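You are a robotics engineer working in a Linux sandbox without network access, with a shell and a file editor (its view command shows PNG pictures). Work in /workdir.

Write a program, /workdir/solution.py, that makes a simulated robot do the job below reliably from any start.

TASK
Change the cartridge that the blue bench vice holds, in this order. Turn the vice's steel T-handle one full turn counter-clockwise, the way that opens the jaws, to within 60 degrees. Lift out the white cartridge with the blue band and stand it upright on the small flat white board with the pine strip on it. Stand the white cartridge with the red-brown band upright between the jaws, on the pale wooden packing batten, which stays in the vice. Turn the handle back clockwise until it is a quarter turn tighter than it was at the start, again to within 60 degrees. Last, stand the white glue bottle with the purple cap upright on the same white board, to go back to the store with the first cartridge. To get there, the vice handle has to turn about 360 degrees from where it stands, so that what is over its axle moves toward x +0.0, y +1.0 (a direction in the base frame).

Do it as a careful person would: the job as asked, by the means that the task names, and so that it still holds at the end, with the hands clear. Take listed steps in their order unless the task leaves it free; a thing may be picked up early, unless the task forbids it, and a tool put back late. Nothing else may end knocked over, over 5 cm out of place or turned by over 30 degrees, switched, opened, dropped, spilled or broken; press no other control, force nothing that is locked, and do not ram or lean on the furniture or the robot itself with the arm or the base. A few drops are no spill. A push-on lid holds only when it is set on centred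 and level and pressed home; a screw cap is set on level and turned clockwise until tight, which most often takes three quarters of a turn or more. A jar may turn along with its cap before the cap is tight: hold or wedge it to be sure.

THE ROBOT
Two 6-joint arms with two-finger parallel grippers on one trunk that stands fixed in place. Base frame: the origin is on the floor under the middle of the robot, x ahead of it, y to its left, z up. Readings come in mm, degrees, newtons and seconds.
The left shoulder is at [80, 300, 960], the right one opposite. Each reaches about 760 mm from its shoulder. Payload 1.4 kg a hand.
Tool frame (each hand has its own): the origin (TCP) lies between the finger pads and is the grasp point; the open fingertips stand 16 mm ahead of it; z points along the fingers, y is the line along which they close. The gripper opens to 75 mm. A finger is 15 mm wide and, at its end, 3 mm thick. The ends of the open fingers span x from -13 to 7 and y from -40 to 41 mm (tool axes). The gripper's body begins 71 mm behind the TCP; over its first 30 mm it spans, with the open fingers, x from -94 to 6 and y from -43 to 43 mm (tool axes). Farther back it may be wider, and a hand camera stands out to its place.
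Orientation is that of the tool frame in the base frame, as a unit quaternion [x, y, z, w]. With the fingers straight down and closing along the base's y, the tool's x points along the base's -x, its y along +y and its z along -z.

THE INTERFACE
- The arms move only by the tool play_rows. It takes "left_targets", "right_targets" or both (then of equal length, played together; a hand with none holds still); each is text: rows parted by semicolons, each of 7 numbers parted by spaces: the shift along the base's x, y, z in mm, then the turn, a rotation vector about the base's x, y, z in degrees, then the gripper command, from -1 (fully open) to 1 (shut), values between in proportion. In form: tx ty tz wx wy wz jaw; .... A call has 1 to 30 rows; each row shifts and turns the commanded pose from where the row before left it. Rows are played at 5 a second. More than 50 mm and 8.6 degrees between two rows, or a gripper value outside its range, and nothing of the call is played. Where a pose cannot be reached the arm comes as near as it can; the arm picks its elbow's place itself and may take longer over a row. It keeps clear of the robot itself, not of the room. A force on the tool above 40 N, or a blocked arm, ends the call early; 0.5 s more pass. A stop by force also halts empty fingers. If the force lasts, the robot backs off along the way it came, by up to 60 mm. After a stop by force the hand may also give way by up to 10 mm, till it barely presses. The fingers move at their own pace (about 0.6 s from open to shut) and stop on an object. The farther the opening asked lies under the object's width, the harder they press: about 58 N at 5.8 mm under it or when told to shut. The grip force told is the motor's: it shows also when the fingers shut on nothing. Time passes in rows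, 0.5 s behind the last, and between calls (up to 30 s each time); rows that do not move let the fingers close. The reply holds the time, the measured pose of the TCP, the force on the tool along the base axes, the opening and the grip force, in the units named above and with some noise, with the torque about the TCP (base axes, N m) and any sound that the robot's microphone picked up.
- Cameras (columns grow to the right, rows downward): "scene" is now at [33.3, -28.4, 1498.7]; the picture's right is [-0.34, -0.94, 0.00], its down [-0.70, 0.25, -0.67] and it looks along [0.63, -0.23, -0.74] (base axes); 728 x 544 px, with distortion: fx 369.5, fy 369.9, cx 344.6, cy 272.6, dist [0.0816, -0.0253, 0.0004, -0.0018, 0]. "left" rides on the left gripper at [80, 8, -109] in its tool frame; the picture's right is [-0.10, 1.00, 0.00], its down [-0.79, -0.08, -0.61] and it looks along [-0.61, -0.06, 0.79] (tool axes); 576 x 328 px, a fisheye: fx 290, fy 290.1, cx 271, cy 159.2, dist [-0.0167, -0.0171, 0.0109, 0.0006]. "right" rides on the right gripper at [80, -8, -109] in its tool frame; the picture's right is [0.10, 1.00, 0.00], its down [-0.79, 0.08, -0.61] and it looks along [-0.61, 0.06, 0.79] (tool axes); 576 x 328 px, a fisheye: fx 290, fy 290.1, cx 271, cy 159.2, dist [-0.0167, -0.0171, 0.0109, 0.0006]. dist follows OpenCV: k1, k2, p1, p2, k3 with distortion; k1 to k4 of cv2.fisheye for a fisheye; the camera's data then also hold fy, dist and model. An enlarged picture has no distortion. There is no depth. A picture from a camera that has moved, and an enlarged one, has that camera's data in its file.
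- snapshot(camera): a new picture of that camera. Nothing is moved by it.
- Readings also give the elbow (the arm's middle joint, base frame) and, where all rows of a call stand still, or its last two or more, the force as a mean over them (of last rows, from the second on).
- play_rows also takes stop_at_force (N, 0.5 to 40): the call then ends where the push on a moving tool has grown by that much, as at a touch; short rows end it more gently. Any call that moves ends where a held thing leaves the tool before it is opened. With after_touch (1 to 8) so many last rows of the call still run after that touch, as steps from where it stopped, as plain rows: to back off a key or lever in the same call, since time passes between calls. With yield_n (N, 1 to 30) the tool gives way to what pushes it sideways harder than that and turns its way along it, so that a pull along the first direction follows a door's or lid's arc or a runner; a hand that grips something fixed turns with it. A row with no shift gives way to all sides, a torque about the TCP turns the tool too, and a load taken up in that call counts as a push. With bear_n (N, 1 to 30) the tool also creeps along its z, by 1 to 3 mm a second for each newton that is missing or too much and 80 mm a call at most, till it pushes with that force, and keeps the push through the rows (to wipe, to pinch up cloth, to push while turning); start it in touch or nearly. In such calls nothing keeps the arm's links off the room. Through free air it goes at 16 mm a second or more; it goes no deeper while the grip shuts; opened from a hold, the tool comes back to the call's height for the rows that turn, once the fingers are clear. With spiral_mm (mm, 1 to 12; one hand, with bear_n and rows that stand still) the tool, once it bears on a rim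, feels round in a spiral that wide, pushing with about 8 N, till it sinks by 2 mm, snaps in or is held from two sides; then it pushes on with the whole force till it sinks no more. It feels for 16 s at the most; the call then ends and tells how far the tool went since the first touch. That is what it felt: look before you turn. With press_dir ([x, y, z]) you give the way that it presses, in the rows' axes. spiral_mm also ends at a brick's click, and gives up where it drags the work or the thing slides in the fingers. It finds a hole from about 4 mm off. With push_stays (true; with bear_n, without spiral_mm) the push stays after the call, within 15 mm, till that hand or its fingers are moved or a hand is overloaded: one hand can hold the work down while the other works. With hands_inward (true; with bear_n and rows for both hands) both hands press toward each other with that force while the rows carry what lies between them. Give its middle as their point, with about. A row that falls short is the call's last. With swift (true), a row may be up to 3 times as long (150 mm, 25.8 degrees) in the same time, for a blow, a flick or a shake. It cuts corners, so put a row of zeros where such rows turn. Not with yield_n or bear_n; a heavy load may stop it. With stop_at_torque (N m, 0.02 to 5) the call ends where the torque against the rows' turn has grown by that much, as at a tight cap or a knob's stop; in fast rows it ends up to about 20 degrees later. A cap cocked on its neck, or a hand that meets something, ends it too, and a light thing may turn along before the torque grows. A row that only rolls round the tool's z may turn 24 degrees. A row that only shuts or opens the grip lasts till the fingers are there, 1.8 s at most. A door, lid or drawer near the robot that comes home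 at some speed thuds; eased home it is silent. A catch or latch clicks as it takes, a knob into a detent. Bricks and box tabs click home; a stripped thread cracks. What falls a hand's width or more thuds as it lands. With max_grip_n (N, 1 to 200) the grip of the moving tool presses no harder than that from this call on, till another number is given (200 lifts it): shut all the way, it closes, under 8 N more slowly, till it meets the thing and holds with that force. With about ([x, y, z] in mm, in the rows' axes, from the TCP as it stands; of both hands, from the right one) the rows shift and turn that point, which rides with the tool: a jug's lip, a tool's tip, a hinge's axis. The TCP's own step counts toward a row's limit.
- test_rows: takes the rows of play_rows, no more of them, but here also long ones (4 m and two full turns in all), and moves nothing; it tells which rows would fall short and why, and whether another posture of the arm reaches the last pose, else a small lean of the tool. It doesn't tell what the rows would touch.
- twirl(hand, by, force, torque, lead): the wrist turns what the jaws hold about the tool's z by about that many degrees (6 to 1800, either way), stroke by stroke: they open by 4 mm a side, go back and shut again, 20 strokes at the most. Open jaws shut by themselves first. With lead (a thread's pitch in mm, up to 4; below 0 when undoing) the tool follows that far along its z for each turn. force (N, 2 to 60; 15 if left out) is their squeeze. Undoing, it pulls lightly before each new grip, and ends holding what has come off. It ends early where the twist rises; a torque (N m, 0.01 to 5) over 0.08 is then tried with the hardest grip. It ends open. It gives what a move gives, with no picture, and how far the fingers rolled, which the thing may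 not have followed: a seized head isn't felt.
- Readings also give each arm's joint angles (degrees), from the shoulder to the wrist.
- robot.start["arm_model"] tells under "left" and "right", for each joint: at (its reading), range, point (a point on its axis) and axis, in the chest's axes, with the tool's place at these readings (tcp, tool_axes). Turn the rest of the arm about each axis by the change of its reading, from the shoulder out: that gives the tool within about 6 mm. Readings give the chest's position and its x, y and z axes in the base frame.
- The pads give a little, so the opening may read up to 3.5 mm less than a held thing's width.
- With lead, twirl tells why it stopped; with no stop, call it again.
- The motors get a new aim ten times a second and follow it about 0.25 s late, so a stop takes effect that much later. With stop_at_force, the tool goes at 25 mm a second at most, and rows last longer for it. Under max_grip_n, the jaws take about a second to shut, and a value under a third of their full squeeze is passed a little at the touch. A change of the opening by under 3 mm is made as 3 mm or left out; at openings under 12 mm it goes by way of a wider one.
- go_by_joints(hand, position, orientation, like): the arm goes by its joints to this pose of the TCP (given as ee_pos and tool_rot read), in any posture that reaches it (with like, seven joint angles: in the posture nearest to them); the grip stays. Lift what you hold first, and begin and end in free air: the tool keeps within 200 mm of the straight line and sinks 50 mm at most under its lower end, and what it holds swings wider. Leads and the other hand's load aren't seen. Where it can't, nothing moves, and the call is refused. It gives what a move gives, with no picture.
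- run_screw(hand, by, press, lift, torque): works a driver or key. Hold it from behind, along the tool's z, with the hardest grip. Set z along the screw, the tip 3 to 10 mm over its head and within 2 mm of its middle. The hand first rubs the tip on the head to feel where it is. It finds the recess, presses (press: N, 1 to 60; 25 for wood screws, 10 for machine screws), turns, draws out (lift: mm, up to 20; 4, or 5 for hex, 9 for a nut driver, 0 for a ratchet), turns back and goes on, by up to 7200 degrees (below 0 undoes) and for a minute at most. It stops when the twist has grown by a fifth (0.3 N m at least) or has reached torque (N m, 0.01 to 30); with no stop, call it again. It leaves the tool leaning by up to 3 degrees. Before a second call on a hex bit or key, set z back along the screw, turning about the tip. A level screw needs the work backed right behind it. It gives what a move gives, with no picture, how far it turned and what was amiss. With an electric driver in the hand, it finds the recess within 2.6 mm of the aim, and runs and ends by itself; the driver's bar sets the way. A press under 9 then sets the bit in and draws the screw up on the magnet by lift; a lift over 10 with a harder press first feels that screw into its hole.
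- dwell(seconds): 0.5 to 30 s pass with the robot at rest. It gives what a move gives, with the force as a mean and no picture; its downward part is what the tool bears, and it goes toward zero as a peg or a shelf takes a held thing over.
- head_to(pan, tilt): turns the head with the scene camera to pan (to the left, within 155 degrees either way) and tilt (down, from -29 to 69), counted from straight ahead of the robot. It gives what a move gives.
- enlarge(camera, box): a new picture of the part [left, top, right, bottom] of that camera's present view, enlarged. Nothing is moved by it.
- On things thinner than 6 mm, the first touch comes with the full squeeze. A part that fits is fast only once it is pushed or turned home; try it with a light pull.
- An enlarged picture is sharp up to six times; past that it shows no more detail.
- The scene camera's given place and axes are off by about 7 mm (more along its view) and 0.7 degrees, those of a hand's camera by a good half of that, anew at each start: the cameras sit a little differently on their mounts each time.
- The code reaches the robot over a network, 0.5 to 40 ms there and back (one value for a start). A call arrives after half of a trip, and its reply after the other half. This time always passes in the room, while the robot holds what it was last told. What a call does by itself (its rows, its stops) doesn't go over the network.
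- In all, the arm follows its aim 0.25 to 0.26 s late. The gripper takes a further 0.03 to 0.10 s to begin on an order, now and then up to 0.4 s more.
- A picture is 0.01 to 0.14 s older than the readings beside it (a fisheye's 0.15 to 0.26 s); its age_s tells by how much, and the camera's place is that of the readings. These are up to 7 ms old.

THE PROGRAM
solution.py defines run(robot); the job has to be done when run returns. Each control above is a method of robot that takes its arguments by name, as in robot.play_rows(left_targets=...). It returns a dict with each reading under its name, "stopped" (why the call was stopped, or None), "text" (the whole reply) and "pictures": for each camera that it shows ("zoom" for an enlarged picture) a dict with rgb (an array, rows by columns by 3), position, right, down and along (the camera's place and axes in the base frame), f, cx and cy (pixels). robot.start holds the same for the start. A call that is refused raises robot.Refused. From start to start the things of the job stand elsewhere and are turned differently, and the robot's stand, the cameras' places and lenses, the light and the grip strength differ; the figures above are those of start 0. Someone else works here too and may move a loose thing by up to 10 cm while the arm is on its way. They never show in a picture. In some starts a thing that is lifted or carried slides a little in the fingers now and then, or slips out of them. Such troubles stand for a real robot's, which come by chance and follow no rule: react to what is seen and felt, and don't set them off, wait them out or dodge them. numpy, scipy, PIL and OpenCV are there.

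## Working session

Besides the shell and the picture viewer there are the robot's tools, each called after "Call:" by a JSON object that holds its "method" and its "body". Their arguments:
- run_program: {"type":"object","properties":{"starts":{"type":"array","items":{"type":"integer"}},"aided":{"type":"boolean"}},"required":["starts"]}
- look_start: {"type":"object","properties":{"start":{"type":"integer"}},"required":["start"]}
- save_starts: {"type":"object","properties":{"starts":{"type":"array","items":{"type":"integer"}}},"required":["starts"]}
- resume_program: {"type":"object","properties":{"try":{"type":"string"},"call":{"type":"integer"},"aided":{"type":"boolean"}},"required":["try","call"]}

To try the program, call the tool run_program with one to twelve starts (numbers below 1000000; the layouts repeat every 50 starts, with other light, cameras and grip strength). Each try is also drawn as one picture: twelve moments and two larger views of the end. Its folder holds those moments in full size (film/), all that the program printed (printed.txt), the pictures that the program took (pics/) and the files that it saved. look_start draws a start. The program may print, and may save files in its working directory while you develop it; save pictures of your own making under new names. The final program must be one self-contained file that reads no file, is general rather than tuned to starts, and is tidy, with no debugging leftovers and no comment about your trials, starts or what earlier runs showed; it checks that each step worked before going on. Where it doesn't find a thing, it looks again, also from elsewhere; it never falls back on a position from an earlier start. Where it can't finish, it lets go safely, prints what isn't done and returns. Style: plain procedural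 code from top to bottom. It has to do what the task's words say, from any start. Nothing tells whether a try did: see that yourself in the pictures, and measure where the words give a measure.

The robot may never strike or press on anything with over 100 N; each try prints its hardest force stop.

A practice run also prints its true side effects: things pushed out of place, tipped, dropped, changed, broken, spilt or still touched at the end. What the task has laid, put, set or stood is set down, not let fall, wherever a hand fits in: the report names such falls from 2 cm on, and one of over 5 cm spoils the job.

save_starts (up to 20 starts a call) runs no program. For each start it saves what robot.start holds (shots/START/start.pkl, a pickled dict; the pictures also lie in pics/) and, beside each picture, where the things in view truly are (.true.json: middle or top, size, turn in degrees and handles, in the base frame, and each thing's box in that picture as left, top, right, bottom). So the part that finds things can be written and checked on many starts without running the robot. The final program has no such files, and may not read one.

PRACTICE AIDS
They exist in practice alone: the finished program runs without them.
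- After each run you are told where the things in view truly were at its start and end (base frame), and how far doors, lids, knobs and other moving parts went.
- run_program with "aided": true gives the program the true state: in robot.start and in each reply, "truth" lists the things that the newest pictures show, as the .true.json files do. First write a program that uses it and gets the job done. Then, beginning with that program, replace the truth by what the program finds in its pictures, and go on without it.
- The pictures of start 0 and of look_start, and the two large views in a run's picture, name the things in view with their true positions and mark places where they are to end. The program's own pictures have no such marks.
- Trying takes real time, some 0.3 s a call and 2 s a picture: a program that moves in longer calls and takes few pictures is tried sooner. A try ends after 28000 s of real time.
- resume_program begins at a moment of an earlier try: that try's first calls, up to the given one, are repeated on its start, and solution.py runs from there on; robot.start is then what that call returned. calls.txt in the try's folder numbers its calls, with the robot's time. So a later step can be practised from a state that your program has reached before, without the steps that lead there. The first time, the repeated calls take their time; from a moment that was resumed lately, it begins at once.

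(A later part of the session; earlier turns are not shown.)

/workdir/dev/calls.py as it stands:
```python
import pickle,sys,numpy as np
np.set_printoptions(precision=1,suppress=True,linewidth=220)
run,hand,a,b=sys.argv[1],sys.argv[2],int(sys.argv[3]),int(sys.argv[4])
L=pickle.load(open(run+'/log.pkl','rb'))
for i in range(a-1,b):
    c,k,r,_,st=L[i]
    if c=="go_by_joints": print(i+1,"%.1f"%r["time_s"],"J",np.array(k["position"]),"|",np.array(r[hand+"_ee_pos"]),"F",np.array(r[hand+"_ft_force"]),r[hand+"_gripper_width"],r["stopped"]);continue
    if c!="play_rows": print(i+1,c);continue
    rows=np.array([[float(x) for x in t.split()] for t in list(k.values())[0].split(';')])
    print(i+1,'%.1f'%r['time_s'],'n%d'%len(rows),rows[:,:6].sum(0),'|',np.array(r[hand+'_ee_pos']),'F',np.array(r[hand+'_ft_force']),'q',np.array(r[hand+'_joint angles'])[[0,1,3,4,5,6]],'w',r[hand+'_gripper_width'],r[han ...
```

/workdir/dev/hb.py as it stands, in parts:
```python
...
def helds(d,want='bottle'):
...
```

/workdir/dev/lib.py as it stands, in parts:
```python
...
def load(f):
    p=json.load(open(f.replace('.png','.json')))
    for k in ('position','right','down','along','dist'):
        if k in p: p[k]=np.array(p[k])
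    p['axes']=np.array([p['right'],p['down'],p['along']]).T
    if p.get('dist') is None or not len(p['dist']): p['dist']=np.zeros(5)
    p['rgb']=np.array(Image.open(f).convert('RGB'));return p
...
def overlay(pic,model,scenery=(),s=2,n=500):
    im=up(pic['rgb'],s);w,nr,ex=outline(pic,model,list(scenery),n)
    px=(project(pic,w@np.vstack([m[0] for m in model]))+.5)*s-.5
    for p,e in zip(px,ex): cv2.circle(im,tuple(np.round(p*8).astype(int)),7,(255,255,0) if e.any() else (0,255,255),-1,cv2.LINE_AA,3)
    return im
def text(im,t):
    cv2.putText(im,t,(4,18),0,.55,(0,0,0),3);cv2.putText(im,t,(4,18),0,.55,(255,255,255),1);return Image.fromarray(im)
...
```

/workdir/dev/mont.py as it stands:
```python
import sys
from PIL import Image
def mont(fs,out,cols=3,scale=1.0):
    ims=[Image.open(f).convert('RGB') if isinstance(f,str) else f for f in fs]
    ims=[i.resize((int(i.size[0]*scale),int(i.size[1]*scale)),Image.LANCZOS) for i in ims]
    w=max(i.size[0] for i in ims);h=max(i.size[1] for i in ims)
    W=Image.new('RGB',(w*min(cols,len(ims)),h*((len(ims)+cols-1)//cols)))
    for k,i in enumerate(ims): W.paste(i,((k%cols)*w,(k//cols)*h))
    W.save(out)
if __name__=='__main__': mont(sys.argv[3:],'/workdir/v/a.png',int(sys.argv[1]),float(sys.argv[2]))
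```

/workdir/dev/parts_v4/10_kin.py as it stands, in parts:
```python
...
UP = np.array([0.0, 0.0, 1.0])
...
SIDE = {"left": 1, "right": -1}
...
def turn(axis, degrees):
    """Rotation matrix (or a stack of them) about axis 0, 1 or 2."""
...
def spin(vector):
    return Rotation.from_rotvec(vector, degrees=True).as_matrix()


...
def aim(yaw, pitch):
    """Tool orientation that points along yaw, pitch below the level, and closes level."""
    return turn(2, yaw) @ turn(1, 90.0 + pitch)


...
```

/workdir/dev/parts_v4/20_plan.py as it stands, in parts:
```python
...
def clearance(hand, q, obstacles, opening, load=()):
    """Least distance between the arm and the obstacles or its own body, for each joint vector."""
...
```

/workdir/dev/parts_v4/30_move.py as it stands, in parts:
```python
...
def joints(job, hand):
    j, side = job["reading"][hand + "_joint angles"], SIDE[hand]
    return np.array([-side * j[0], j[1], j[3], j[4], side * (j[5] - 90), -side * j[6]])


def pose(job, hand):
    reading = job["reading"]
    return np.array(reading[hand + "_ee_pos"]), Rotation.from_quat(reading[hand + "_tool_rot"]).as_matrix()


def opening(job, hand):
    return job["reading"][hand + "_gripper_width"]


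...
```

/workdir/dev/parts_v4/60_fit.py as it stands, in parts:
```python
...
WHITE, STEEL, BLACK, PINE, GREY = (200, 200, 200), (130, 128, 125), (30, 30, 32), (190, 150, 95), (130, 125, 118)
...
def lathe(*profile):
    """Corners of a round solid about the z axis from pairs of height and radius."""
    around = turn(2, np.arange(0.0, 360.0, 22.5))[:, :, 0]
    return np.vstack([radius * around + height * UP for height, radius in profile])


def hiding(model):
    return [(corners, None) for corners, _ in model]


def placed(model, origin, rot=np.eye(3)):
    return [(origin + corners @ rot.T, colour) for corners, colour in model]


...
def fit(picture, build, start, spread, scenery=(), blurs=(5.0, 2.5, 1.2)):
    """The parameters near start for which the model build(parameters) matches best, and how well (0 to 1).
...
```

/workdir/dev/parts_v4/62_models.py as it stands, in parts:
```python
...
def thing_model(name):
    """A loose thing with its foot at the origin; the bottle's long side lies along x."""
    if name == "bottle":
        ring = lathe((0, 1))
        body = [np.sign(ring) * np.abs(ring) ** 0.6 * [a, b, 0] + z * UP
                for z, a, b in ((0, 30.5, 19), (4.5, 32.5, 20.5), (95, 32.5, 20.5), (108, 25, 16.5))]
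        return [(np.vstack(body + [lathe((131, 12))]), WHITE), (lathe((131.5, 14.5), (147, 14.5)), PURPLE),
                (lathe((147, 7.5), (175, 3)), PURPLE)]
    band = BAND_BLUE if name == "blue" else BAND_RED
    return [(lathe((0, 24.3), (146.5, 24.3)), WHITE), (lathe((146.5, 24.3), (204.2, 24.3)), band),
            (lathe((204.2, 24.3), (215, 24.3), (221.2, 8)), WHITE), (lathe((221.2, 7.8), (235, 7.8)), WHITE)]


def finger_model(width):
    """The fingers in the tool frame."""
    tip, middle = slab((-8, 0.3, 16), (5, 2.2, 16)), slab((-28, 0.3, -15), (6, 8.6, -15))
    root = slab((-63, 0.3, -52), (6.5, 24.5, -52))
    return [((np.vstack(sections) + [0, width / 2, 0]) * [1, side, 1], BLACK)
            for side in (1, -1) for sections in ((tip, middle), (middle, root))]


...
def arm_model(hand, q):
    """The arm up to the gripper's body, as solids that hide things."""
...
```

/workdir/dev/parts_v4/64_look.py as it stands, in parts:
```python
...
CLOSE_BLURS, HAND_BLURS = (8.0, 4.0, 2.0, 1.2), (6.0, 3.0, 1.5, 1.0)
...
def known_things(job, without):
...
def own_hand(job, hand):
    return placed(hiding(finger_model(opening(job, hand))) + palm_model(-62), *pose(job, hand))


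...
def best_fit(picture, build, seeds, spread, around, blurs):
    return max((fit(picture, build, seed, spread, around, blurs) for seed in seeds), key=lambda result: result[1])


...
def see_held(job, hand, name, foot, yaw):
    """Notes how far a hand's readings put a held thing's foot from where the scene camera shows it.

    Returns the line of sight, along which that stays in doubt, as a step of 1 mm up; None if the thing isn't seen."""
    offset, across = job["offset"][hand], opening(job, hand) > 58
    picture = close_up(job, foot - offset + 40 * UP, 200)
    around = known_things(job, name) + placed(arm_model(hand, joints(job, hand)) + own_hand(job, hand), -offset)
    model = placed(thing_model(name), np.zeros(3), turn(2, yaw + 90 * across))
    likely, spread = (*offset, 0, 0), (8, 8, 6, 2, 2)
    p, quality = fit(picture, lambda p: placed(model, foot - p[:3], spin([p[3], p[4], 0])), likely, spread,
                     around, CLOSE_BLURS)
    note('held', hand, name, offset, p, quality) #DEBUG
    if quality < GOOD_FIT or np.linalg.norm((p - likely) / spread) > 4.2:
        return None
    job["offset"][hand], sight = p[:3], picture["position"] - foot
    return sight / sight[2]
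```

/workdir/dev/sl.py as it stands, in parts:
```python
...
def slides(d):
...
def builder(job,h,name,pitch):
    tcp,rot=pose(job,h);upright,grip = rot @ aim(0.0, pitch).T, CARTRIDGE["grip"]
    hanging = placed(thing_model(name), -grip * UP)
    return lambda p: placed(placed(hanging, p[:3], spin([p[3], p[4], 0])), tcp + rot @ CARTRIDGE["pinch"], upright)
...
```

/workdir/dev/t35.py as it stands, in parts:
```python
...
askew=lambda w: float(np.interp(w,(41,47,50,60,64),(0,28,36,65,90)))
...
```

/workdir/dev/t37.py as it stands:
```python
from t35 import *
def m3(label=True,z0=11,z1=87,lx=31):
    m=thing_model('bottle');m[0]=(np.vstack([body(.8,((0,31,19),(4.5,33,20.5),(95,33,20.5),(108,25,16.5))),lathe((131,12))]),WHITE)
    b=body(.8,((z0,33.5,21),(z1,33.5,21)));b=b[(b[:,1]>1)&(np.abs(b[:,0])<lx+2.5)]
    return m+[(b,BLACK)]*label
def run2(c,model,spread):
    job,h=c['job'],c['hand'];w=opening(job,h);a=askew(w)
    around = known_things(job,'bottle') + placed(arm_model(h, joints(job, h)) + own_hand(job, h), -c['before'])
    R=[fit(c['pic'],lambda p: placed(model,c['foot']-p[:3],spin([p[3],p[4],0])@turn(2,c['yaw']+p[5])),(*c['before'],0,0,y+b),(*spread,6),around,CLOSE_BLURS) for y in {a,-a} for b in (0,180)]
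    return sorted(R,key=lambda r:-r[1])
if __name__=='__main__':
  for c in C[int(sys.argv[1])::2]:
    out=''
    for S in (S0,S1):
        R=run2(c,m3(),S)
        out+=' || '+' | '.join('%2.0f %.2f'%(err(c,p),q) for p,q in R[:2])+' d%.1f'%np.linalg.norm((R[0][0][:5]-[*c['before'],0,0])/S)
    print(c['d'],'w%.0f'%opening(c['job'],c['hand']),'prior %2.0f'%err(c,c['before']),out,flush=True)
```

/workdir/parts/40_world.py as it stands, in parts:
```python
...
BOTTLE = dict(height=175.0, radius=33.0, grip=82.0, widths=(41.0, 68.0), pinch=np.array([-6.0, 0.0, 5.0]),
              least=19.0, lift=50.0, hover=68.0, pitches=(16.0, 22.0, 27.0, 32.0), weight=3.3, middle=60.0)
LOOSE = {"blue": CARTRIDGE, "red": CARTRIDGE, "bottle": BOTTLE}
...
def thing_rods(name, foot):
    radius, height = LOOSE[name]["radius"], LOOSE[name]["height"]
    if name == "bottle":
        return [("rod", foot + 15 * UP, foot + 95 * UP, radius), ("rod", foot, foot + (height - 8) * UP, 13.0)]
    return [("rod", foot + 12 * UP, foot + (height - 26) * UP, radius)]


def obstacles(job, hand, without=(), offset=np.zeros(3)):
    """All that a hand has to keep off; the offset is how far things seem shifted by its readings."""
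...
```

```bash
cd /workdir; cat > dev/t40.py <<'E'
from t37 import *
import hf
old=thing_model('bottle');lab=m3(True)
def sags(d):
    L=pickle.load(open(d+'/log.pkl','rb'));N=pickle.load(open(d+'/notes.pkl','rb'))
    for i,a in N:
        if a[0] in LOOSE and isinstance(a[1],dict): pitch=a[1]['pitch'];h=a[1]['hand']
        if a[0]=='sag':
            r=[e[2] for e in L[:i] if 'time_s' in e[2]][-1];job={**L[i-1][4],'reading':r};tcp,rot=pose(job,h)
            f=min((np.linalg.norm(np.array(json.load(open(f[:-3]+'json'))['position'])-(tcp+rot@[80,8*SIDE[h],-109])),f) for f in glob.glob(f'{d}/pics/*_{h}.png'))[1]
            pic=load(f);pic['position']=pic['position']+rot@job['mount'][h]
            yield i,h,job,pic,pitch,a[1:]
def inhand(job,h,pic,pitch):
    tcp,rot=pose(job,h);upright=rot@aim(0.0,pitch).T;hanging=placed(lab,-BOTTLE['grip']*UP);a=askew(opening(job,h))
    build=lambda p: placed(placed(hanging,p[:3],spin([p[3],p[4],0])@turn(2,p[5])),tcp+rot@BOTTLE['pinch'],upright)
    seeds=[(ah,0,up,0,0,y+b) for ah,up in ((0,0),(-15,0),(0,-25),(0,-50)) for y in {a,-a} for b in (0,180)]
    return (*best_fit(pic,build,seeds,(7,1.5,7,1.5,2,5),own_hand(job,h),HAND_BLURS),build)
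if __name__=='__main__':
  ims=[]
  for d in sorted(glob.glob(sys.argv[2]))[int(sys.argv[1])::2]:
    out=d[5:]
    for i,h,job,pic,pitch,a in list(sags(d))[-2:]:
        p,q,build=inhand(job,h,pic,pitch);out+=' || sag %s w%.0f  %s %.2f'%(a[1],opening(job,h),p.round(),q)
    ims.append(text(overlay(pic,build(p),own_hand(job,h),s=1,n=300),f'{d[-3:]} {p.round()} {q:.2f}'))
    print(out,flush=True)
  mont(ims,f'v/s{sys.argv[1]}.png',3,1)
E
(python3 dev/t40.py 0 'runs/05[56]_start*' > /tmp/c0.txt 2>&1 &); python3 dev/t40.py 1 'runs/05[56]_start*' > /tmp/c1.txt 2>&1; sleep 20; cat /tmp/c0.txt /tmp/c1.txt | sort
```

```text
055_start160 || sag 3.0 w41  [  2.   1.  -1.   0.  -2. 172.] 0.58 || sag 3.0 w41  [  0.   1.  -3.   1.   0. 174.] 0.46
055_start161 || sag -3.0 w39  [ 32.  -5. -11.   0.  -2. 177.] 0.45 || sag -1.5 w39  [ 9.  1. -8.  0. -0. -2.] 0.41
055_start162 || sag 4.0 w41  [ -2.   1.  -3.   0.  -1. 176.] 0.37 || sag 4.0 w41  [  1.   1.  -2.   1.  -2. 171.] 0.48
055_start163 || sag 0.0 w39  [ 5. -1.  1.  2. -3.  0.] 0.56 || sag 0.0 w28  [  1.  -2. -56.  -0.   5. 190.] 0.27
055_start164 || sag 0.0 w39  [14.  3. -8.  0. -3.  3.] 0.35 || sag 2.5 w39  [20.  4.  2. -0. -1. -4.] 0.37
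055_start165 || sag 0.0 w39  [  9.  -2. -10.  -0.  -3. 178.] 0.41 || sag 3.0 w39  [ 29.  -0. -17.  -0.  -5.   2.] 0.41
055_start166 || sag 0 w48  [ -4.   0. -18.   1.   2. 159.] 0.37 || sag 0 w48  [  8.   3.  -2.   1.   1. 213.] 0.45
055_start167 || sag -3.0 w39  [ -1.  -0.  -1.   1.   1. 188.] 0.41 || sag 0.5 w39  [ -7.  -0.  -6.  -0.  -1. 181.] 0.40
055_start168 || sag -6.0 w50  [-1. -1.  0.  0.  1. 34.] 0.61 || sag -5.0 w50  [ -0.  -1. -10.   0.  -2.  32.] 0.36
055_start169 || sag -3.0 w39  [ 20.   0. -13.  -0.  -2.  -2.] 0.40 || sag 0 w39  [ 20.   0. -15.  -2.  -3.  -3.] 0.44
055_start170 || sag 0 w60  [  1.   2. -14.  -0.  -1.  85.] 0.52 || sag 0 w60  [  5.   2.  -4.  -0.  -2. -62.] 0.51
055_start171 || sag -4.5 w48  [-2. -2. -4.  0.  1. 30.] 0.59 || sag -3.0 w48  [-3. -1. -6.  0.  2. 30.] 0.55
056_start163 || sag 2.0 w39  [ 7. -0.  1.  2. -5. -4.] 0.51 || sag 1.0 w39  [ 13.   1. -10.   1.  -1.   2.] 0.44
056_start172 || sag 0 w47  [-22.  -5.   6.   0.  -2. -36.] 0.35 || sag 0 w47  [-16.   5. -31.  -0.  -0.  30.] 0.32
056_start173 || sag -10.0 w39  [ 10.  -5. -14.   2.   0. 183.] 0.46 || sag -11.0 w39  [ -9.  -1.  -3.   2.   1. 185.] 0.58
056_start174 || sag 5.0 w39  [-2. -0. -3. -0.  2.  1.] 0.48 || sag 4.0 w39  [ 4.  0. -3.  0. -3. -9.] 0.48
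056_start175 || sag -3.5 w39  [  2.   0.   2.  -1.   1. 177.] 0.55 || sag -5.0 w39  [36. -1. -8. -1. -4. -1.] 0.43
056_start176 || sag -15.0 w38  [ -4.  -3.  -3.  -0.   2. 179.] 0.47 || sag -7.0 w38  [ -3.  -2.   3.   1.   3. 189.] 0.63
056_start177 || sag 1.0 w41  [  7.  -1.   0.   1.  -1. 177.] 0.49 || sag 1.0 w41  [  9.   0. -13.   1.   0. 187.] 0.44
056_start178 || sag -4.0 w39  [ 10.  -1.   6.  -0.  -2. 182.] 0.56 || sag -3.0 w39  [ 11.   1.   7.  -1.  -4. 184.] 0.52
056_start179 || sag 5.0 w47  [ -9.   0.  -4.   0.  -0. 154.] 0.55 || sag 5.0 w47  [ -9.   1.  -3.  -0.  -0. 154.] 0.56
056_start180 || sag 2.0 w39  [-8. -0.  0.  2. -1. -2.] 0.43 || sag 2.0 w39  [ -4.  -0.  -0.   1.  -4. 178.] 0.61
056_start181 || sag -4.0 w39  [25. -1. -4.  1. -4. -2.] 0.43 || sag -8.0 w39  [ 25.  -1. -13.   1.  -1.   4.] 0.43
056_start182 || sag 8.0 w38  [-14.  -0.  -8.  -1.  -1.  -5.] 0.53 || sag 2.5 w38  [ -4.   1. -16.  -0.   1. 181.] 0.42
```

View /workdir/v/s1.png

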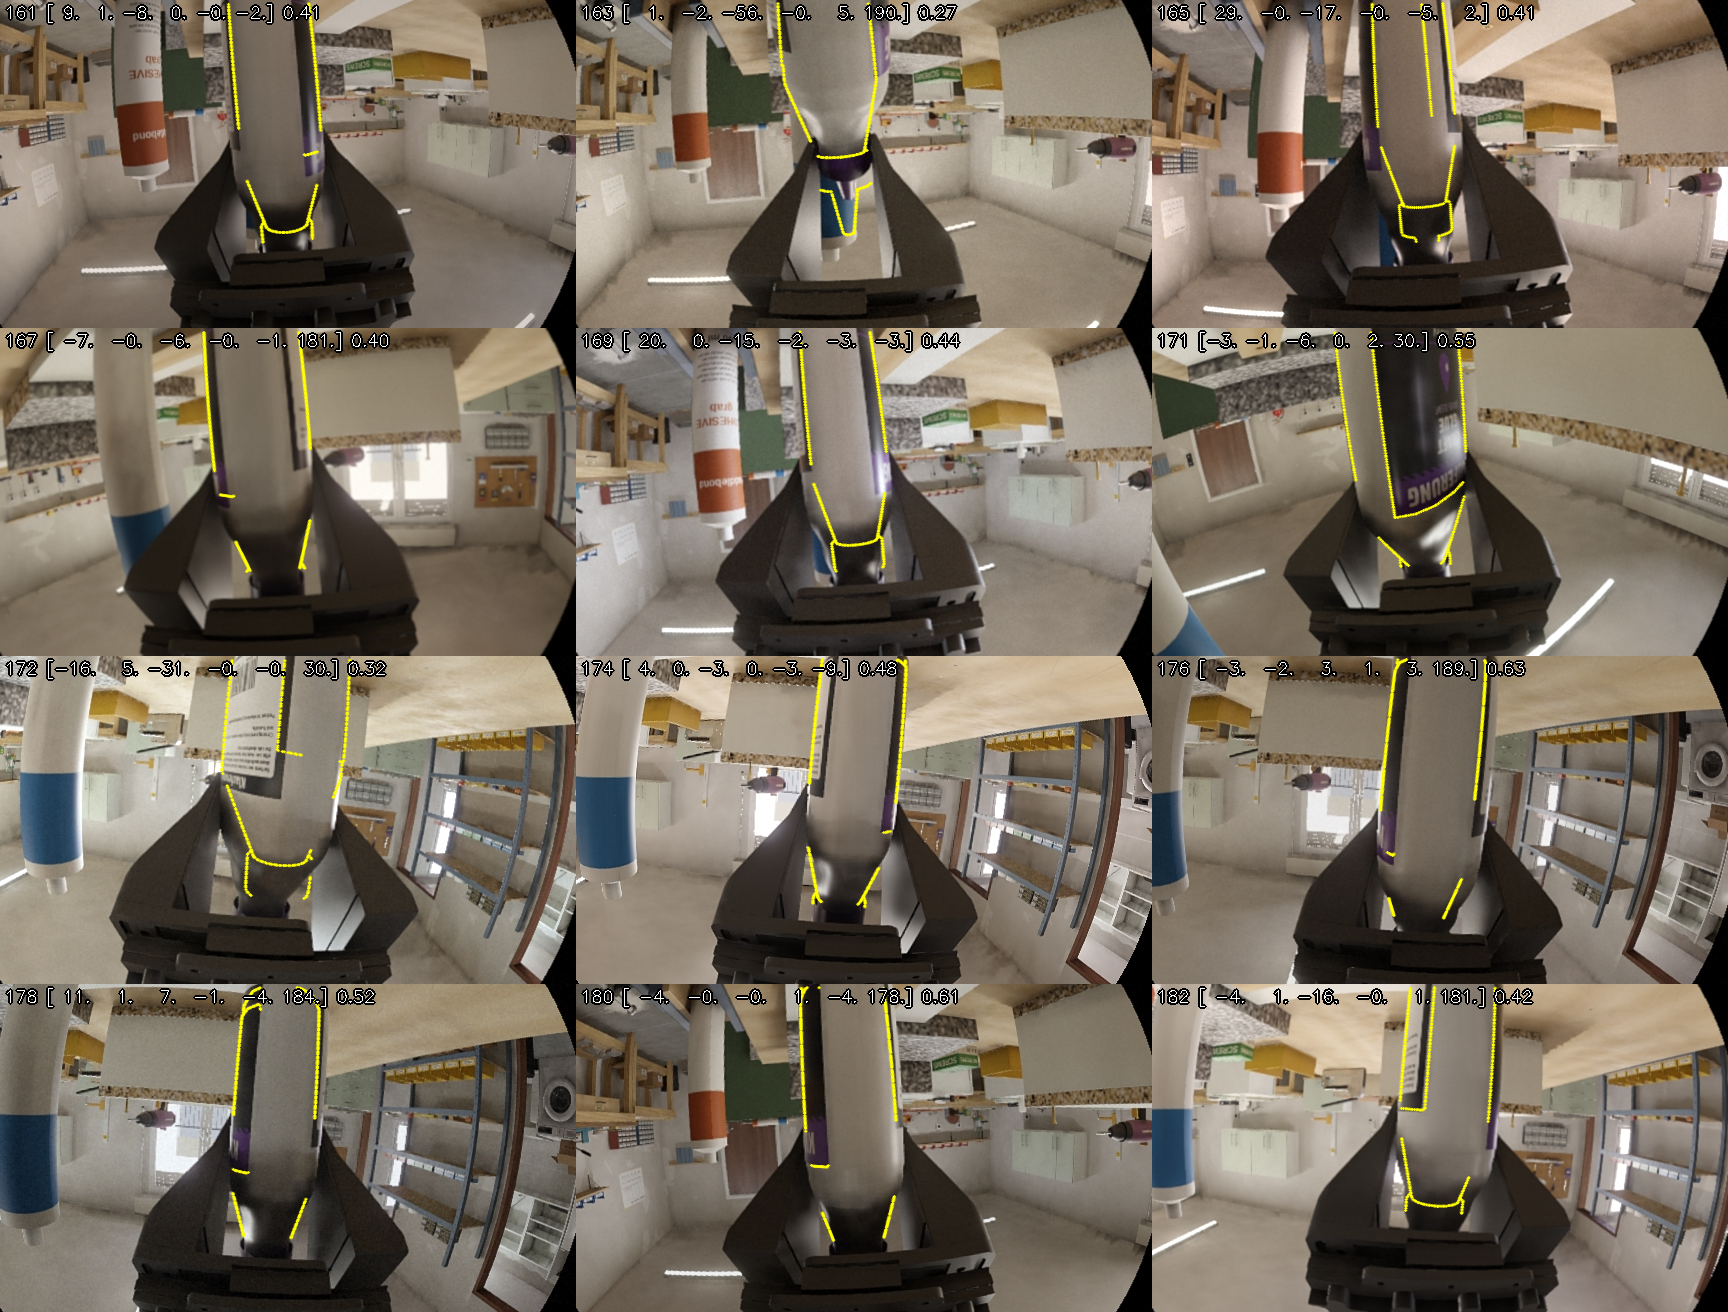

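```bash
cd /workdir; python3 - <<'E'
def sub(f,a,b):
    s=open(f).read();assert s.count(a)==1,(f,a);open(f,'w').write(s.replace(a,b))
sub('parts/60_fit.py','''def hiding(model):''','''def oval(roundness, *profile):
    """Corners of a solid with an oval section, 1 being an ellipse, from triples of height, half length and half width."""
    ring = lathe((0, 1))
    return np.vstack([np.sign(ring) * np.abs(ring) ** roundness * [a, b, 0] + z * UP for z, a, b in profile])


def hiding(model):''')
sub('parts/62_models.py','''        ring = lathe((0, 1))
        body = [np.sign(ring) * np.abs(ring) ** 0.6 * [a, b, 0] + z * UP
                for z, a, b in ((0, 30.5, 19), (4.5, 32.5, 20.5), (95, 32.5, 20.5), (108, 25, 16.5))]
        return [(np.vstack(body + [lathe((131, 12))]), WHITE),''','''        body = oval(0.6, (0, 30.5, 19), (4.5, 32.5, 20.5), (95, 32.5, 20.5), (108, 25, 16.5))
        return [(np.vstack([body, lathe((131, 12))]), WHITE),''')
sub('parts/62_models.py','''def finger_model(width):''','''def labelled_bottle():
    """The bottle with its rounded foot and the dark label on one side, for views that show little but its lower half."""
    body = oval(0.8, (0, 31, 19), (4.5, 33, 20.5), (95, 33, 20.5), (108, 25, 16.5))
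    label = oval(0.8, (11, 33.5, 21), (87, 33.5, 21))
    return [(np.vstack([body, lathe((131, 12))]), WHITE), *thing_model("bottle")[1:], (label[label[:, 1] > 1], BLACK)]


def finger_model(width):''')
sub('parts/64_look.py','''    offset, across = job["offset"][hand], opening(job, hand) > 58
''','''    offset, model, turns = job["offset"][hand], thing_model(name), [0]
    if name == "bottle":
        askew = np.interp(opening(job, hand), (41, 47, 50, 60, 64), (0, 28, 36, 65, 90))
        model, turns = labelled_bottle(), {askew, -askew, 180 + askew, 180 - askew}
''')
sub('parts/64_look.py','''    model = placed(thing_model(name), np.zeros(3), turn(2, yaw + 90 * across))
    likely, spread = (*offset, 0, 0), (8, 8, 6, 2, 2)
    p, quality = fit(picture, lambda p: placed(model, foot - p[:3], spin([p[3], p[4], 0])), likely, spread,
                     around, CLOSE_BLURS)
''','''    likely, spread = (*offset, 0, 0), (8, 8, 6, 2, 2)
    p, quality = best_fit(picture, lambda p: placed(model, foot - p[:3], spin([p[3], p[4], 0]) @ turn(2, yaw + p[5])),
                          [(*likely, angle) for angle in turns], (*spread, 6), around, CLOSE_BLURS)
''')
sub('parts/64_look.py','np.linalg.norm((p - likely) / spread) > 4.2','np.linalg.norm((p[:5] - likely) / spread) > 6')
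E
cat > dev/t41.py <<'E'
from hb import *
for name in ('blue','red'):
  for d in sorted(glob.glob('runs/05[3-6]_start*'))[int(sys.argv[1])::2]:
    try: cs=list(helds(d,name))
    except Exception: continue
    if not cs: continue
    c=cs[-1];job,h=c['job'],c['hand'];offset=c['before'];model=thing_model(name)
    around = known_things(job,name) + placed(arm_model(h, joints(job, h)) + own_hand(job, h), -offset)
    p,q=fit(c['pic'],lambda p: placed(model,c['foot']-p[:3],spin([p[3],p[4],0])@turn(2,c['yaw']+p[5])),(*offset,0,0,0),(8,8,6,2,2,6),around,CLOSE_BLURS)
    def err(o):
        s=c['pic']['position']-c['foot'];s=s/s[2];e=o[:3]-c['true'];return np.linalg.norm((e-e[2]*s)[:2])
    D=lambda p:np.linalg.norm((p[:5]-[*offset,0,0])/(8,8,6,2,2))
    if max(D(p),D(c['p']))>3.5 or abs(err(p)-err(c['p']))>3 or (q>.42)!=(c['q']>.42): print(name,d[5:],'prior %.0f'%err(offset),'old %.0f q%.2f d%.1f'%(err(c['p']),c['q'],D(c['p'])),'new %.0f q%.2f d%.1f'%(err(p),q,D(p)),flush=True)
E
(python3 dev/t41.py 0 > /tmp/c0.txt 2>&1 &); python3 dev/t41.py 1 > /tmp/c1.txt 2>&1; sleep 15; cat /tmp/c0.txt /tmp/c1.txt | sort
```

```text
blue 053_start291 prior 16 old 8 q0.52 d1.6 new 12 q0.52 d1.1
blue 056_start163 prior 6 old 10 q0.45 d3.5 new 10 q0.44 d3.6
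```

```bash
cd /workdir; sed -n '/^14[0-9] /,/^20[5-9] /p' runs/055_start171/notes.txt | cut -c1-170 | head -48; cat > dev/t42.py <<'E'
from hb import *
import sl
d='runs/'+sys.argv[1];name=sys.argv[2];ims=[]
for i,h,n,job,pic,pitch,p,q in sl.slides(d):
    if n==name: ims.append(text(overlay(pic,sl.builder(job,h,n,pitch)(p),own_hand(job,h),s=1.1,n=300),f'{i} {p.round()} {q:.2f}'))
for c in helds(d,name):
    job,h,p=c['job'],c['hand'],c['p']
    around = known_things(job,name) + placed(arm_model(h, joints(job, h)) + own_hand(job, h), -c['before'])
    ims.append(text(overlay(c['pic'],placed(thing_model(name),c['foot']-p[:3],spin([p[3],p[4],0])),around,s=.87,n=300),f"{c['i']} {p.round()} {c['q']:.2f}"))
mont(ims,'v/a.png',3,1)
E
python3 dev/t42.py 055_start171 blue
```

```text
141 hand left blue [ 5.7  6.6 -2.8  1.1 -1.2 -0.9 -0.9] 0.55 True
144 hand left blue [ 6.7  8.   0.3  1.7 -0.7 -0.5 -1. ] 0.50 True
147   gripped 45.10 [-33.3  53.2  69.9 -32.9   8.3   2. ] -24.77 78.35
148 STOP stopped in row 13 (left hand): the held thing left the tool; the commanded pose is now the measured one
149    spring [ 0.1  0.  -0.5]
155 board [780.3  94.4  45.1] [780.3  94.2  45. ] 0.68
157 stands blue [664.8 -82.6 823. ] [-20.4  14.6   0.1] 0.64 True
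159 stands red [428.2 310.5 860. ] [0.1 0.1 7. ] 0.55 True
161 stands bottle [529.4 166.2 860. ] [ 0.   0.1 76.4] 0.55 True
161 blue {'merit': np.float64(32.920751929543144), 'hand': 'left', 'pitch': 8.0, 'yaw': np.float64(-32.20016606999408), 'slope': 8, 'spot': (-1, 105)}
165 hand left blue [ 4.   5.1 -3.4  1.1 -1.4 -0.2 -3. ] 0.62 True
168 hand left blue [ 5.8  7.3 -1.9  1.4 -0.4  0.1 -2. ] 0.56 True
172   gripped 44.90 [-31.4  51.5  66.1 -19.   -0.7   1.6] -32.20 76.44
174    lifted [1.3 0.2 5.3]
175 slide blue [-1.7  0.3  1.7 -0.   0.5] 0.61
175  carry blue [662.2 124.7 877. ] -60.44 34 2
177    off [0.8 1.1 0.2]
178 slide blue [-2.9  0.3  1.3  0.2 -0.7] 0.59
178 hover blue left (array([163.2,  -4.4,  10.7]), array([[-0.1,  0. ,  1. ],
       [ 0. ,  1. ,  0. ],
       [-1. ,  0. , -0.1]])) [657.5 125.5 921.5]
180 held left blue [ 5.8  7.3 -1.9] [ 1.4  3.9 -1.3 -0.4  1.4] 0.49
182 board [780.3  94.2  45. ] [780.4  93.8  45.1] 0.60
183    off [2.6 1.3 1.7]
186    off [ 9.2 -4.7 23.8]
187    lower 22.38 1.30 1.60
188    lower 22.86 0.80 -0.80
188    stands off [ 9.1 -4.6 25.7]
192    lifted [-0.7  0.5  3.8]
194    off [ 0.6 -0.3  0.1]
195    lower 20.84 1.60 1.60
196    lower 20.83 1.00 -0.80
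196    stands off [-0.2 -1.1  1.5]
197    spring [-0.5 -1.3  1.1]
203 board [780.3  94.2  45. ] [780.3  94.   45.1] 0.67
205 stands blue [662.1 123.6 877. ] [-27.    1.8   7.7] 0.68 True
```

View /workdir/v/a.png

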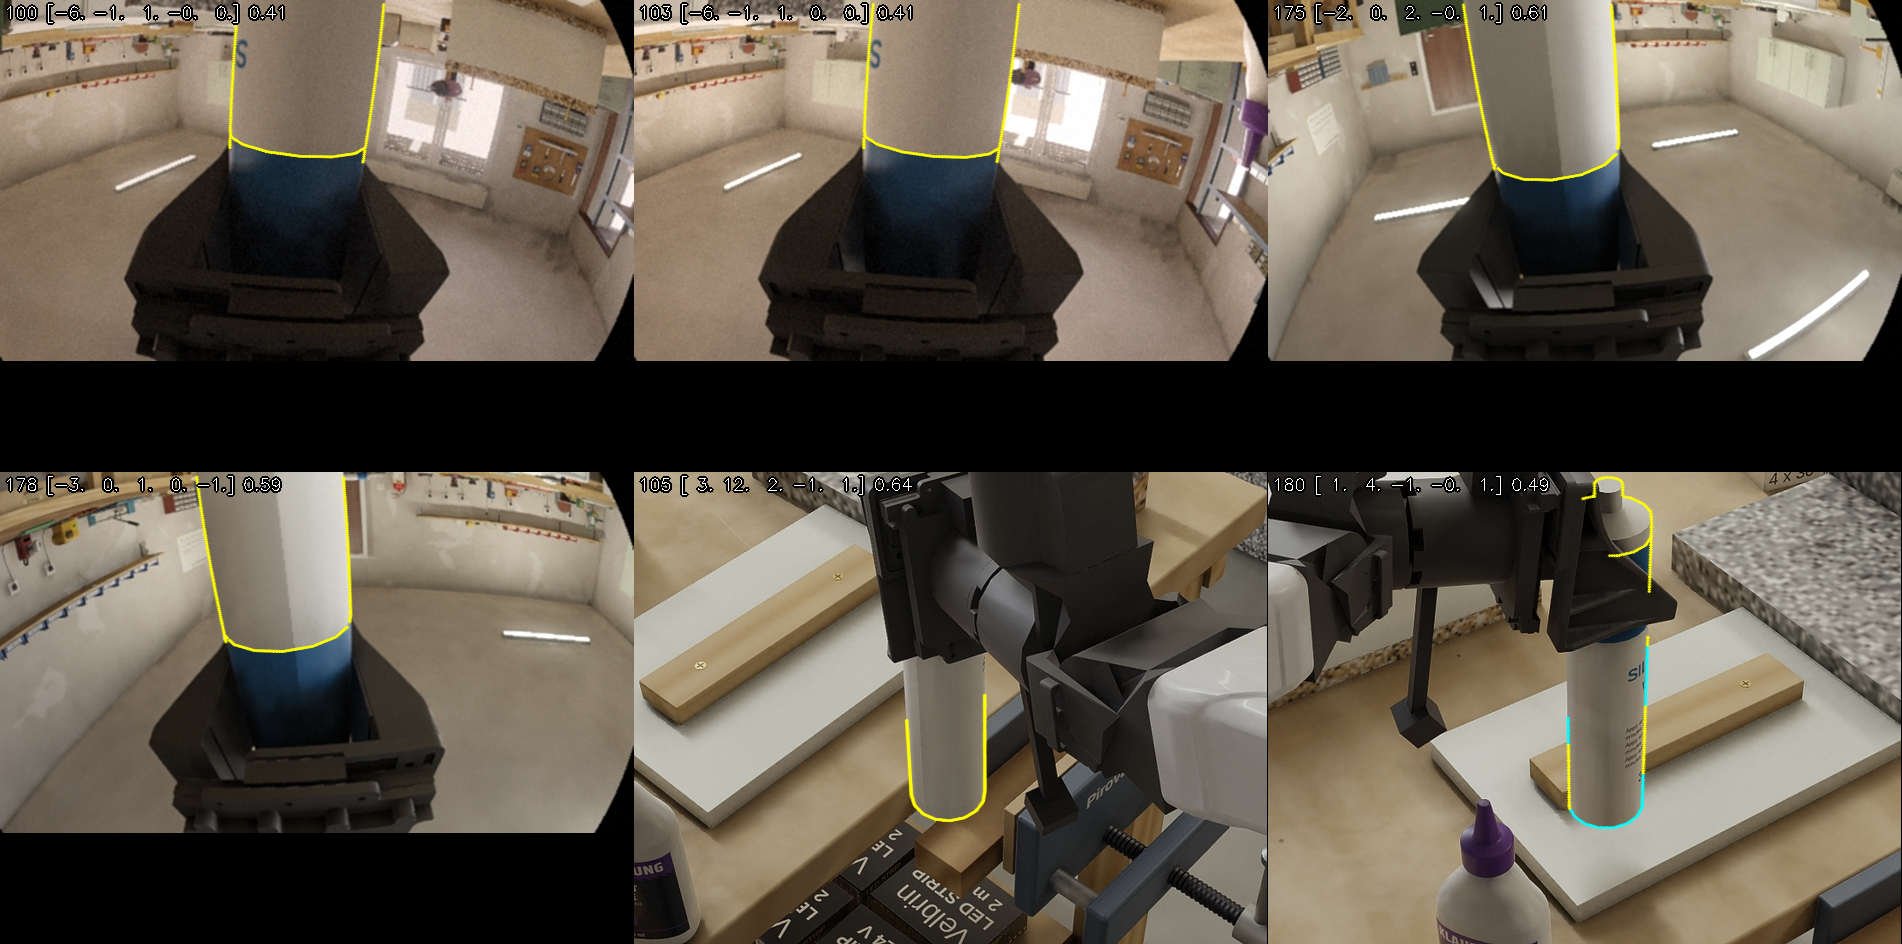

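```bash
cd /workdir; python3 dev/calls.py runs/055_start171 left 183 200 | cut -c1-190; cat > dev/t43.py <<'E'
from lib import *
d='runs/'+sys.argv[1];L=pickle.load(open(d+'/log.pkl','rb'));h=sys.argv[2]
for i in map(int,sys.argv[3:]):
    job={**L[i-1][4],'reading':L[i-1][2]};q=joints(job,h)
    print(i,q,job['reading'][h+'_elbow'],pose(job,h)[0])
    for n,f in job['foot'].items(): print('  ',n,f,clearance(h,q,thing_rods(n,f),45.)[0].round(1))
    print('  ',[clearance(h,q,[o],45.)[0].round() for o in obstacles(job,h)])
E
python3 dev/t43.py 055_start171 left 183 186 188 196; ls runs/055_start171/film; sed -n 180,200p runs/055_start171/calls.txt | tr '\n' ';'; cat parts/20_plan.py | sed -n 1,60p
```

```text
183 345.9 n6 [-3.5 -6.5 -0.2 -0.3  0.1 -0.1] | [ 661.9  108.7 1085.5] F [ 8.  -0.6 -2. ] q [  5.9  43.7  55.5   4.8  36.2 -13.2] w 44.9 56.4  []
184 348.4 n10 [ 10.7   7.7 -42.8   0.3   0.5   0.2] | [ 666.7  113.6 1057.4] F [ 4.4  0.3 -1.1] q [  5.4  44.5  60.8  -1.7  35.8 -13.3] w 44.9 56.6  []
185 350.4 n5 [  3.7   2.3 -11.9   0.2   0.7   0.2] | [ 670.3  114.5 1067.7] F [0.1 0.2 0.8] q [  5.1  45.   59.4  -3.1  34.7 -13.3] w 44.4 56.8  []
186 352.1 n6 [  1.3   1.4 -20.5   0.4   2.5   0.6] | [ 670.3  114.7 1066.8] F [2.1 0.3 4.5] q [  5.   45.1  59.5  -3.6  34.5 -13. ] w 44.4 56.6  []
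187 354.5 n9 [  0.    0.5 -22.8   0.3   4.    0.3] | [ 671.   114.8 1065.5] F [-6.4  0.5  4.2] q [  5.   45.4  59.3  -3.6  34.6 -12.8] w 44.4 56.4  []
188 356.6 n8 [ -1.1   0.7 -22.7   0.4   4.    0.3] | [ 673.3  115.1 1064.7] F [-3.   0.4  8.2] q [  4.9  46.3  57.5  -2.2  34.6 -12.5] w 44.4 56.7  []
189 359.7 n13 [-38.7 -14.3  88.1  -0.   -5.5   0.1] | [ 637.8  105.3 1067.5] F [ 6.4 -0.2 -0.9] q [  6.9  37.5  67.4   2.6  38.4 -14. ] w 44.4 57.0  []
190 361.4 n6 [-4.3 -2.1 33.7 -0.7 -1.7 -0.6] | [ 632.   104.2 1087.5] F [10.7 -1.6  0.1] q [  7.1  36.7  63.6   8.3  38.6 -13.5] w 44.4 56.6  []
191 363.2 n6 [ 1.1 -1.2 18.3 -0.7 -2.8 -0.5] | [ 633.5  103.3 1108.6] F [ 6.7 -0.9 -1.2] q [  7.1  36.3  61.5   7.6  38.2 -12.9] w 44.4 56.2  []
192 364.7 n5 [ 0.7 -0.8  0.8 -0.1 -0.9 -0.4] | [ 633.9  102.1 1113.1] F [ 4.4 -0.5 -1. ] q [  7.1  36.3  61.2   7.   37.6 -13.1] w 44.4 56.8  []
193 367.2 n10 [ 12.4   9.7 -44.7  -0.   -0.    0.1] | [ 642.1  109.2 1078.6] F [ 0.6 -0.1 -0.8] q [  6.1  37.6  67.5  -1.4  36.6 -13.2] w 44.4 56.5  []
194 368.7 n5 [ 2.2  2.2 -8.4  0.1  0.6  0.1] | [ 644.2  112.  1068.5] F [ 1.9 -0.7 -1.6] q [  5.8  38.2  68.4  -2.4  36.5 -13.2] w 44.4 56.9  []
195 370.9 n8 [ -0.4   0.8 -21.7   0.4   3.8   0.4] | [ 644.4  111.5 1066.9] F [0.5 0.  1.8] q [  5.8  38.5  68.3  -2.6  36.3 -13. ] w 44.4 56.0  []
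196 373.0 n8 [ -1.5   0.9 -21.5   0.5   3.8   0.4] | [ 644.4  111.4 1065.9] F [-1.7  0.3  2.5] q [  5.8  38.7  68.1  -2.4  36.  -13.1] w 44.4 56.8  []
197 374.7 n3 [0. 0. 0. 0. 0. 0.] | [ 643.9  110.1 1067. ] F [-0.2  0.4 -0.3] q [  5.9  38.7  68.1  -2.4  36.  -13.2] w 75.0 0.1  []
198 375.9 n3 [ 0.5  1.3 -1.1  0.   0.2  0.1] | [ 644.2  112.2 1052.8] F [ 0.3 -0.7  1.1] q [  5.7  38.7  71.5  -6.4  35.9 -13.2] w 75.0 0.0  []
199 377.6 n6 [-34.4  61.5  47.5   0.2   0.7  -0. ] | [ 613.6  174.5 1086.4] F [ 4.9 -0.7 -0.4] q [ -1.4  30.5  75.1   3.1  29.3 -16.8] w 75.0 0.1  []
200 384.8 n30 [-670.3  555.5  143.3  -24.5   21.8  162.6] | [ -58.4  735.3 1231.3] F [-3.   6.6  7.2] q [-105.9   13.    47.9   58.8   87.9   -0.6] w 75.0 0.3  []
183 [ -5.9  43.7  55.5   4.8 -53.8  13.2] [261.1, 279.0, 1151.1] [ 661.9  108.7 1085.5]
   red [428.3 310.6 860. ] 67.8
   bottle [529.4 166.3 860. ] 53.1
   [np.float64(146.0), np.float64(133.0), np.float64(146.0), np.float64(146.0), np.float64(146.0), np.float64(131.0), np.float64(139.0), np.float64(146.0), np.float64(133.0), np.float64(146.0), np.float64(146.0), np.float64(68.0), np.float64(53.0), np.float64(54.0), np.float64(146.0), np.float64(146.0), np.float64(146.0)]
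186 [ -5.   45.1  59.5  -3.6 -55.5  13. ] [266.1, 282.1, 1146.0] [ 670.3  114.7 1066.8]
   red [428.3 310.6 860. ] 47.5
   bottle [529.4 166.3 860. ] 54.8
   [np.float64(144.0), np.float64(110.0), np.float64(144.0), np.float64(144.0), np.float64(144.0), np.float64(108.0), np.float64(118.0), np.float64(144.0), np.float64(119.0), np.float64(144.0), np.float64(144.0), np.float64(48.0), np.float64(55.0), np.float64(65.0), np.float64(144.0), np.float64(144.0), np.float64(144.0)]
188 [ -4.9  46.3  57.5  -2.2 -55.4  12.5] [270.2, 282.0, 1141.9] [ 673.3  115.1 1064.7]
   red [428.3 310.6 860. ] 45.8
   bottle [529.4 166.3 860. ] 55.6
   [np.float64(142.0), np.float64(109.0), np.float64(142.0), np.float64(142.0), np.float64(142.0), np.float64(107.0), np.float64(116.0), np.float64(142.0), np.float64(117.0), np.float64(142.0), np.float64(142.0), np.float64(46.0), np.float64(56.0), np.float64(67.0), np.float64(142.0), np.float64(142.0), np.float64(142.0)]
196 [ -5.8  38.7  68.1  -2.4 -54.   13.1] [243.8, 280.9, 1166.0] [ 644.4  111.4 1065.9]
   red [428.3 310.6 860. ] 52.5
   bottle [529.4 166.3 860. ] 33.2
   [np.float64(153.0), np.float64(114.0), np.float64(153.0), np.float64(153.0), np.float64(153.0), np.float64(122.0), np.float64(137.0), np.float64(153.0), np.float64(141.0), np.float64(153.0), np.float64(153.0), np.float64(53.0), np.float64(33.0), np.float64(42.0), np.float64(153.0), np.float64(153.0), np.float64(153.0)]
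00_0s.png
01_27s.png
02_37s.png
03_84s.png
04_109s.png
05_136s.png
06_189s.png
07_237s.png
08_315s.png
09_435s.png
10_540s.png
11_646s.png
180 342.2 s enlarge;181 343.7 s head_to;182 343.7 s enlarge;183 345.9 s play_rows;184 348.4 s play_rows;185 350.4 s play_rows;186 352.1 s play_rows;187 354.5 s play_rows;188 356.6 s play_rows;189 359.7 s play_rows;190 361.4 s play_rows;191 363.2 s play_rows;192 364.7 s play_rows;193 367.2 s play_rows;194 368.7 s play_rows;195 370.9 s play_rows;196 373.0 s play_rows;197 374.7 s play_rows;198 375.9 s play_rows;199 377.6 s play_rows;200 384.8 s play_rows;

# ---------------------------------------------------------------- clearance and paths
# An obstacle is ("box", middle, rotation, half sizes) or ("rod", end, other end, radius).

# The arm as balls: (link, x, y, z, radius) in the frames of link_frames.
ARM_BALLS = [(0, 0, 0, 120, 45), (0, 0, 0, 190, 45), (0, 0, 0, 264, 55),
             (1, -45, 0, 40, 50), (1, -60, 0, 100, 38), (1, -60, 0, 150, 35), (1, -60, 0, 200, 35), (1, -60, 0, 245, 42),
             (2, -55, 0, 35, 35), (2, -62, 0, 74, 42), (2, 0, 0, 35, 36), (2, 0, 0, 74, 36),
             (3, -44, 0, -135, 32), (3, -44, 0, -105, 32), (3, -80, 0, -100, 24),
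             (3, -74, 26, -84, 22), (3, -74, -26, -84, 22), (3, -44, 26, -84, 20), (3, -44, -26, -84, 20),
             (3, -12, 26, -82, 20), (3, -12, -26, -82, 20),
             (3, 5, 0, -125, 12), (3, 30, 0, -123, 12), (3, 55, 0, -121, 12), (3, 86, 0, -117, 24)]
# One finger as balls: (x, distance outside its pad, z, radius).
FINGER_BALLS = [(-3, 2, 9, 8), (-6, 4, -8, 11), (-3, 8, -30, 12), (-27, 7, -28, 12),
                (0, 12, -52, 14), (-28, 12, -58, 15), (-55, 12, -58, 15), (-78, 12, -62, 15)]
STAND = np.array([[-70.0, -435.0, 0.0], [160.0, 435.0, 856.0]])
OWN_BODY = [("box", STAND.mean(0), np.eye(3), (STAND[1] - STAND[0]) / 2),
            ("rod", np.array([0.0, 0.0, 850.0]), np.array([0.0, 0.0, 1520.0]), 60.0)]


def arm_balls(hand, q, opening, load=()):
    """Centres (n, balls, 3), radii and link numbers; load holds (x, y, z, radius) in the tool frame."""
    fingers = [(3, x, side * (opening / 2 + y), z, r) for x, y, z, r in FINGER_BALLS for side in (1, -1)]
    table = np.array(ARM_BALLS + fingers + [(3, *ball) for ball in load], float)
    frames = link_frames(hand, np.atleast_2d(q))
    centres = [origin[:, None] + table[table[:, 0] == k, 1:4] @ np.swapaxes(rot, 1, 2)
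               for k, (origin, rot) in enumerate(frames)]
    return np.concatenate(centres, 1), table[:, 4], table[:, 0]


def distance_to(obstacle, points):
    kind, a, b, size = obstacle
    if kind == "box":
        over = np.abs((points - a) @ b) - size
        return np.linalg.norm(np.maximum(over, 0), axis=-1) + np.minimum(over.max(-1), 0)
    along = np.clip(np.sum((points - a) * (b - a), -1) / np.sum((b - a) ** 2, -1), 0, 1)
    return np.linalg.norm(points - a - along[..., None] * (b - a), axis=-1) - size


def clearance(hand, q, obstacles, opening, load=()):
    """Least distance between the arm and the obstacles or its own body, for each joint vector."""
    q = np.atleast_2d(q)
    centres, radii, links = arm_balls(hand, np.nan_to_num(q), opening, load)
    least = np.full(len(q), 200.0)
    for obstacle in list(obstacles) + OWN_BODY:
        least = np.minimum(least, (distance_to(obstacle, centres) - radii).min(1))
    tool, tool_radii = centres[:, links == 3], radii[links == 3]
    foot = ("rod", arm_base(hand) - 100 * UP, arm_base(hand) + 10 * UP, 52.0)
    least = np.minimum(least, (distance_to(foot, tool) - tool_radii).min(1))
    for k in range(3):
        least = np.minimum(least, (np.linalg.norm(tool - centres[:, k:k + 1], axis=-1) - tool_radii - radii[k]).min(1))
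    return least


def blend(a, b, step):
    """Evenly spaced vectors from a to b, at most step apart in each part."""
    return np.linspace(a, b, int(np.ceil(np.max(np.abs(b - a) / step))) + 2)
```

```bash
cd /workdir; sed -n 60,101p parts/20_plan.py; cat > dev/t44.py <<'E'
# time from grip to each noticed slide / slip
from lib import *
for d in sorted(glob.glob('runs/05[2-6]_start*')):
    L=pickle.load(open(d+'/log.pkl','rb'));N=[(i,(str(a[0]).strip(),*a[1:])) for i,a in pickle.load(open(d+'/notes.pkl','rb'))]
    out=[]
    for i,a in N:
        if a[0]=='gripped': last=0;k=0
        if a[0]=='slide' and a[3]>.4:
            z=a[2][2]
            if abs(z-last)>(7 if k==0 else 3.5): out.append(f'{a[1]} look{k} {last:.0f}->{z:.0f}')
            last=z;k+=1
        if a[0]=='STOP' and 'left the tool' in a[1]: out.append('OUT '+a[1][:18])
        if a[0]=='stands off' and a[1][2]>9: out.append('high %.0f'%a[1][2])
    if out: print(d[5:],out)
E
python3 dev/t44.py
```

```text
def find_route(start, goal, samples, step, room, margin):
    """Corners of a short route over sample states, on which room(states) stays above the margin.

    Near its two ends the route needs no more room than the ends themselves have."""
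    end_room = room(np.array([start, goal])) - 2.0
    nodes = np.vstack([start, goal, samples[room(samples) > margin + 5]])
    lengths = np.linalg.norm((nodes[:, None] - nodes[None]) / step, axis=-1) + 8.0
    clear = set()
    for _ in range(1500):
        before = dijkstra(lengths, indices=1, return_predecessors=True)[1]
        if before[0] < 0:
            break
        route = [0]
        while route[-1] != 1:
            route.append(before[route[-1]])
        for a, b in zip(route, route[1:]):
            if (a, b) not in clear:
                states = blend(nodes[a], nodes[b], step)
                away = np.linalg.norm((states[:, None] - nodes[None, :2]) / step, axis=-1)
                need = np.minimum(margin, (end_room + 1.5 * np.maximum(away - 2, 0)).min(1))
                if np.any(room(states) < need):
                    lengths[a, b] = lengths[b, a] = 0
                    break
                clear.add((a, b))
        else:
            return nodes[route]
    return None


def joint_route(hand, start, goal, obstacles, opening):
    """Legs of joint vectors that take the empty hand from start to goal, or None."""
    step = np.array([1.2, 1.2, 1.5, 2.5, 3.0, 4.0])
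    rng = np.random.default_rng(1)
    for margin, spread in ((35.0, 1.0), (22.0, 1.5), (12.0, 2.0)):
        samples = start + rng.uniform(0, 1, (260, 1)).round(0) * (goal - start) * rng.uniform(0.4, 1, (260, 1))
        samples += rng.normal(size=(260, 6)) * rng.uniform(0.2, spread, (260, 1)) * [18, 22, 22, 22, 15, 15]
        samples = np.clip(samples, JOINT_LOW + 5, JOINT_HIGH - 5)
        corners = find_route(start, goal, samples, step, lambda q: clearance(hand, q, obstacles, opening), margin)
        if corners is not None:
            return [blend(a, b, step) for a, b in zip(corners, corners[1:])]
    return None
052_start191 ['OUT stopped in row 9 (', 'high 41', 'high 12']
053_start106 ['OUT stopped in row 11 ']
053_start142 ['OUT stopped in row 10 ']
053_start143 ['red look0 0->15', 'red look1 15->-41', 'red look2 -41->14', 'red look3 14->-43', 'red look4 -43->13', 'red look5 13->-42']
054_start151 ['red look0 0->-39']
055_start161 ['blue look0 0->-46']
055_start163 ['red look1 -4->-8']
055_start171 ['OUT stopped in row 13 ', 'high 26']
056_start163 ['red look1 -5->-12']
056_start175 ['red look0 0->-43']
056_start178 ['OUT stopped in row 5 (']
056_start180 ['OUT stopped in row 5 (']
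```

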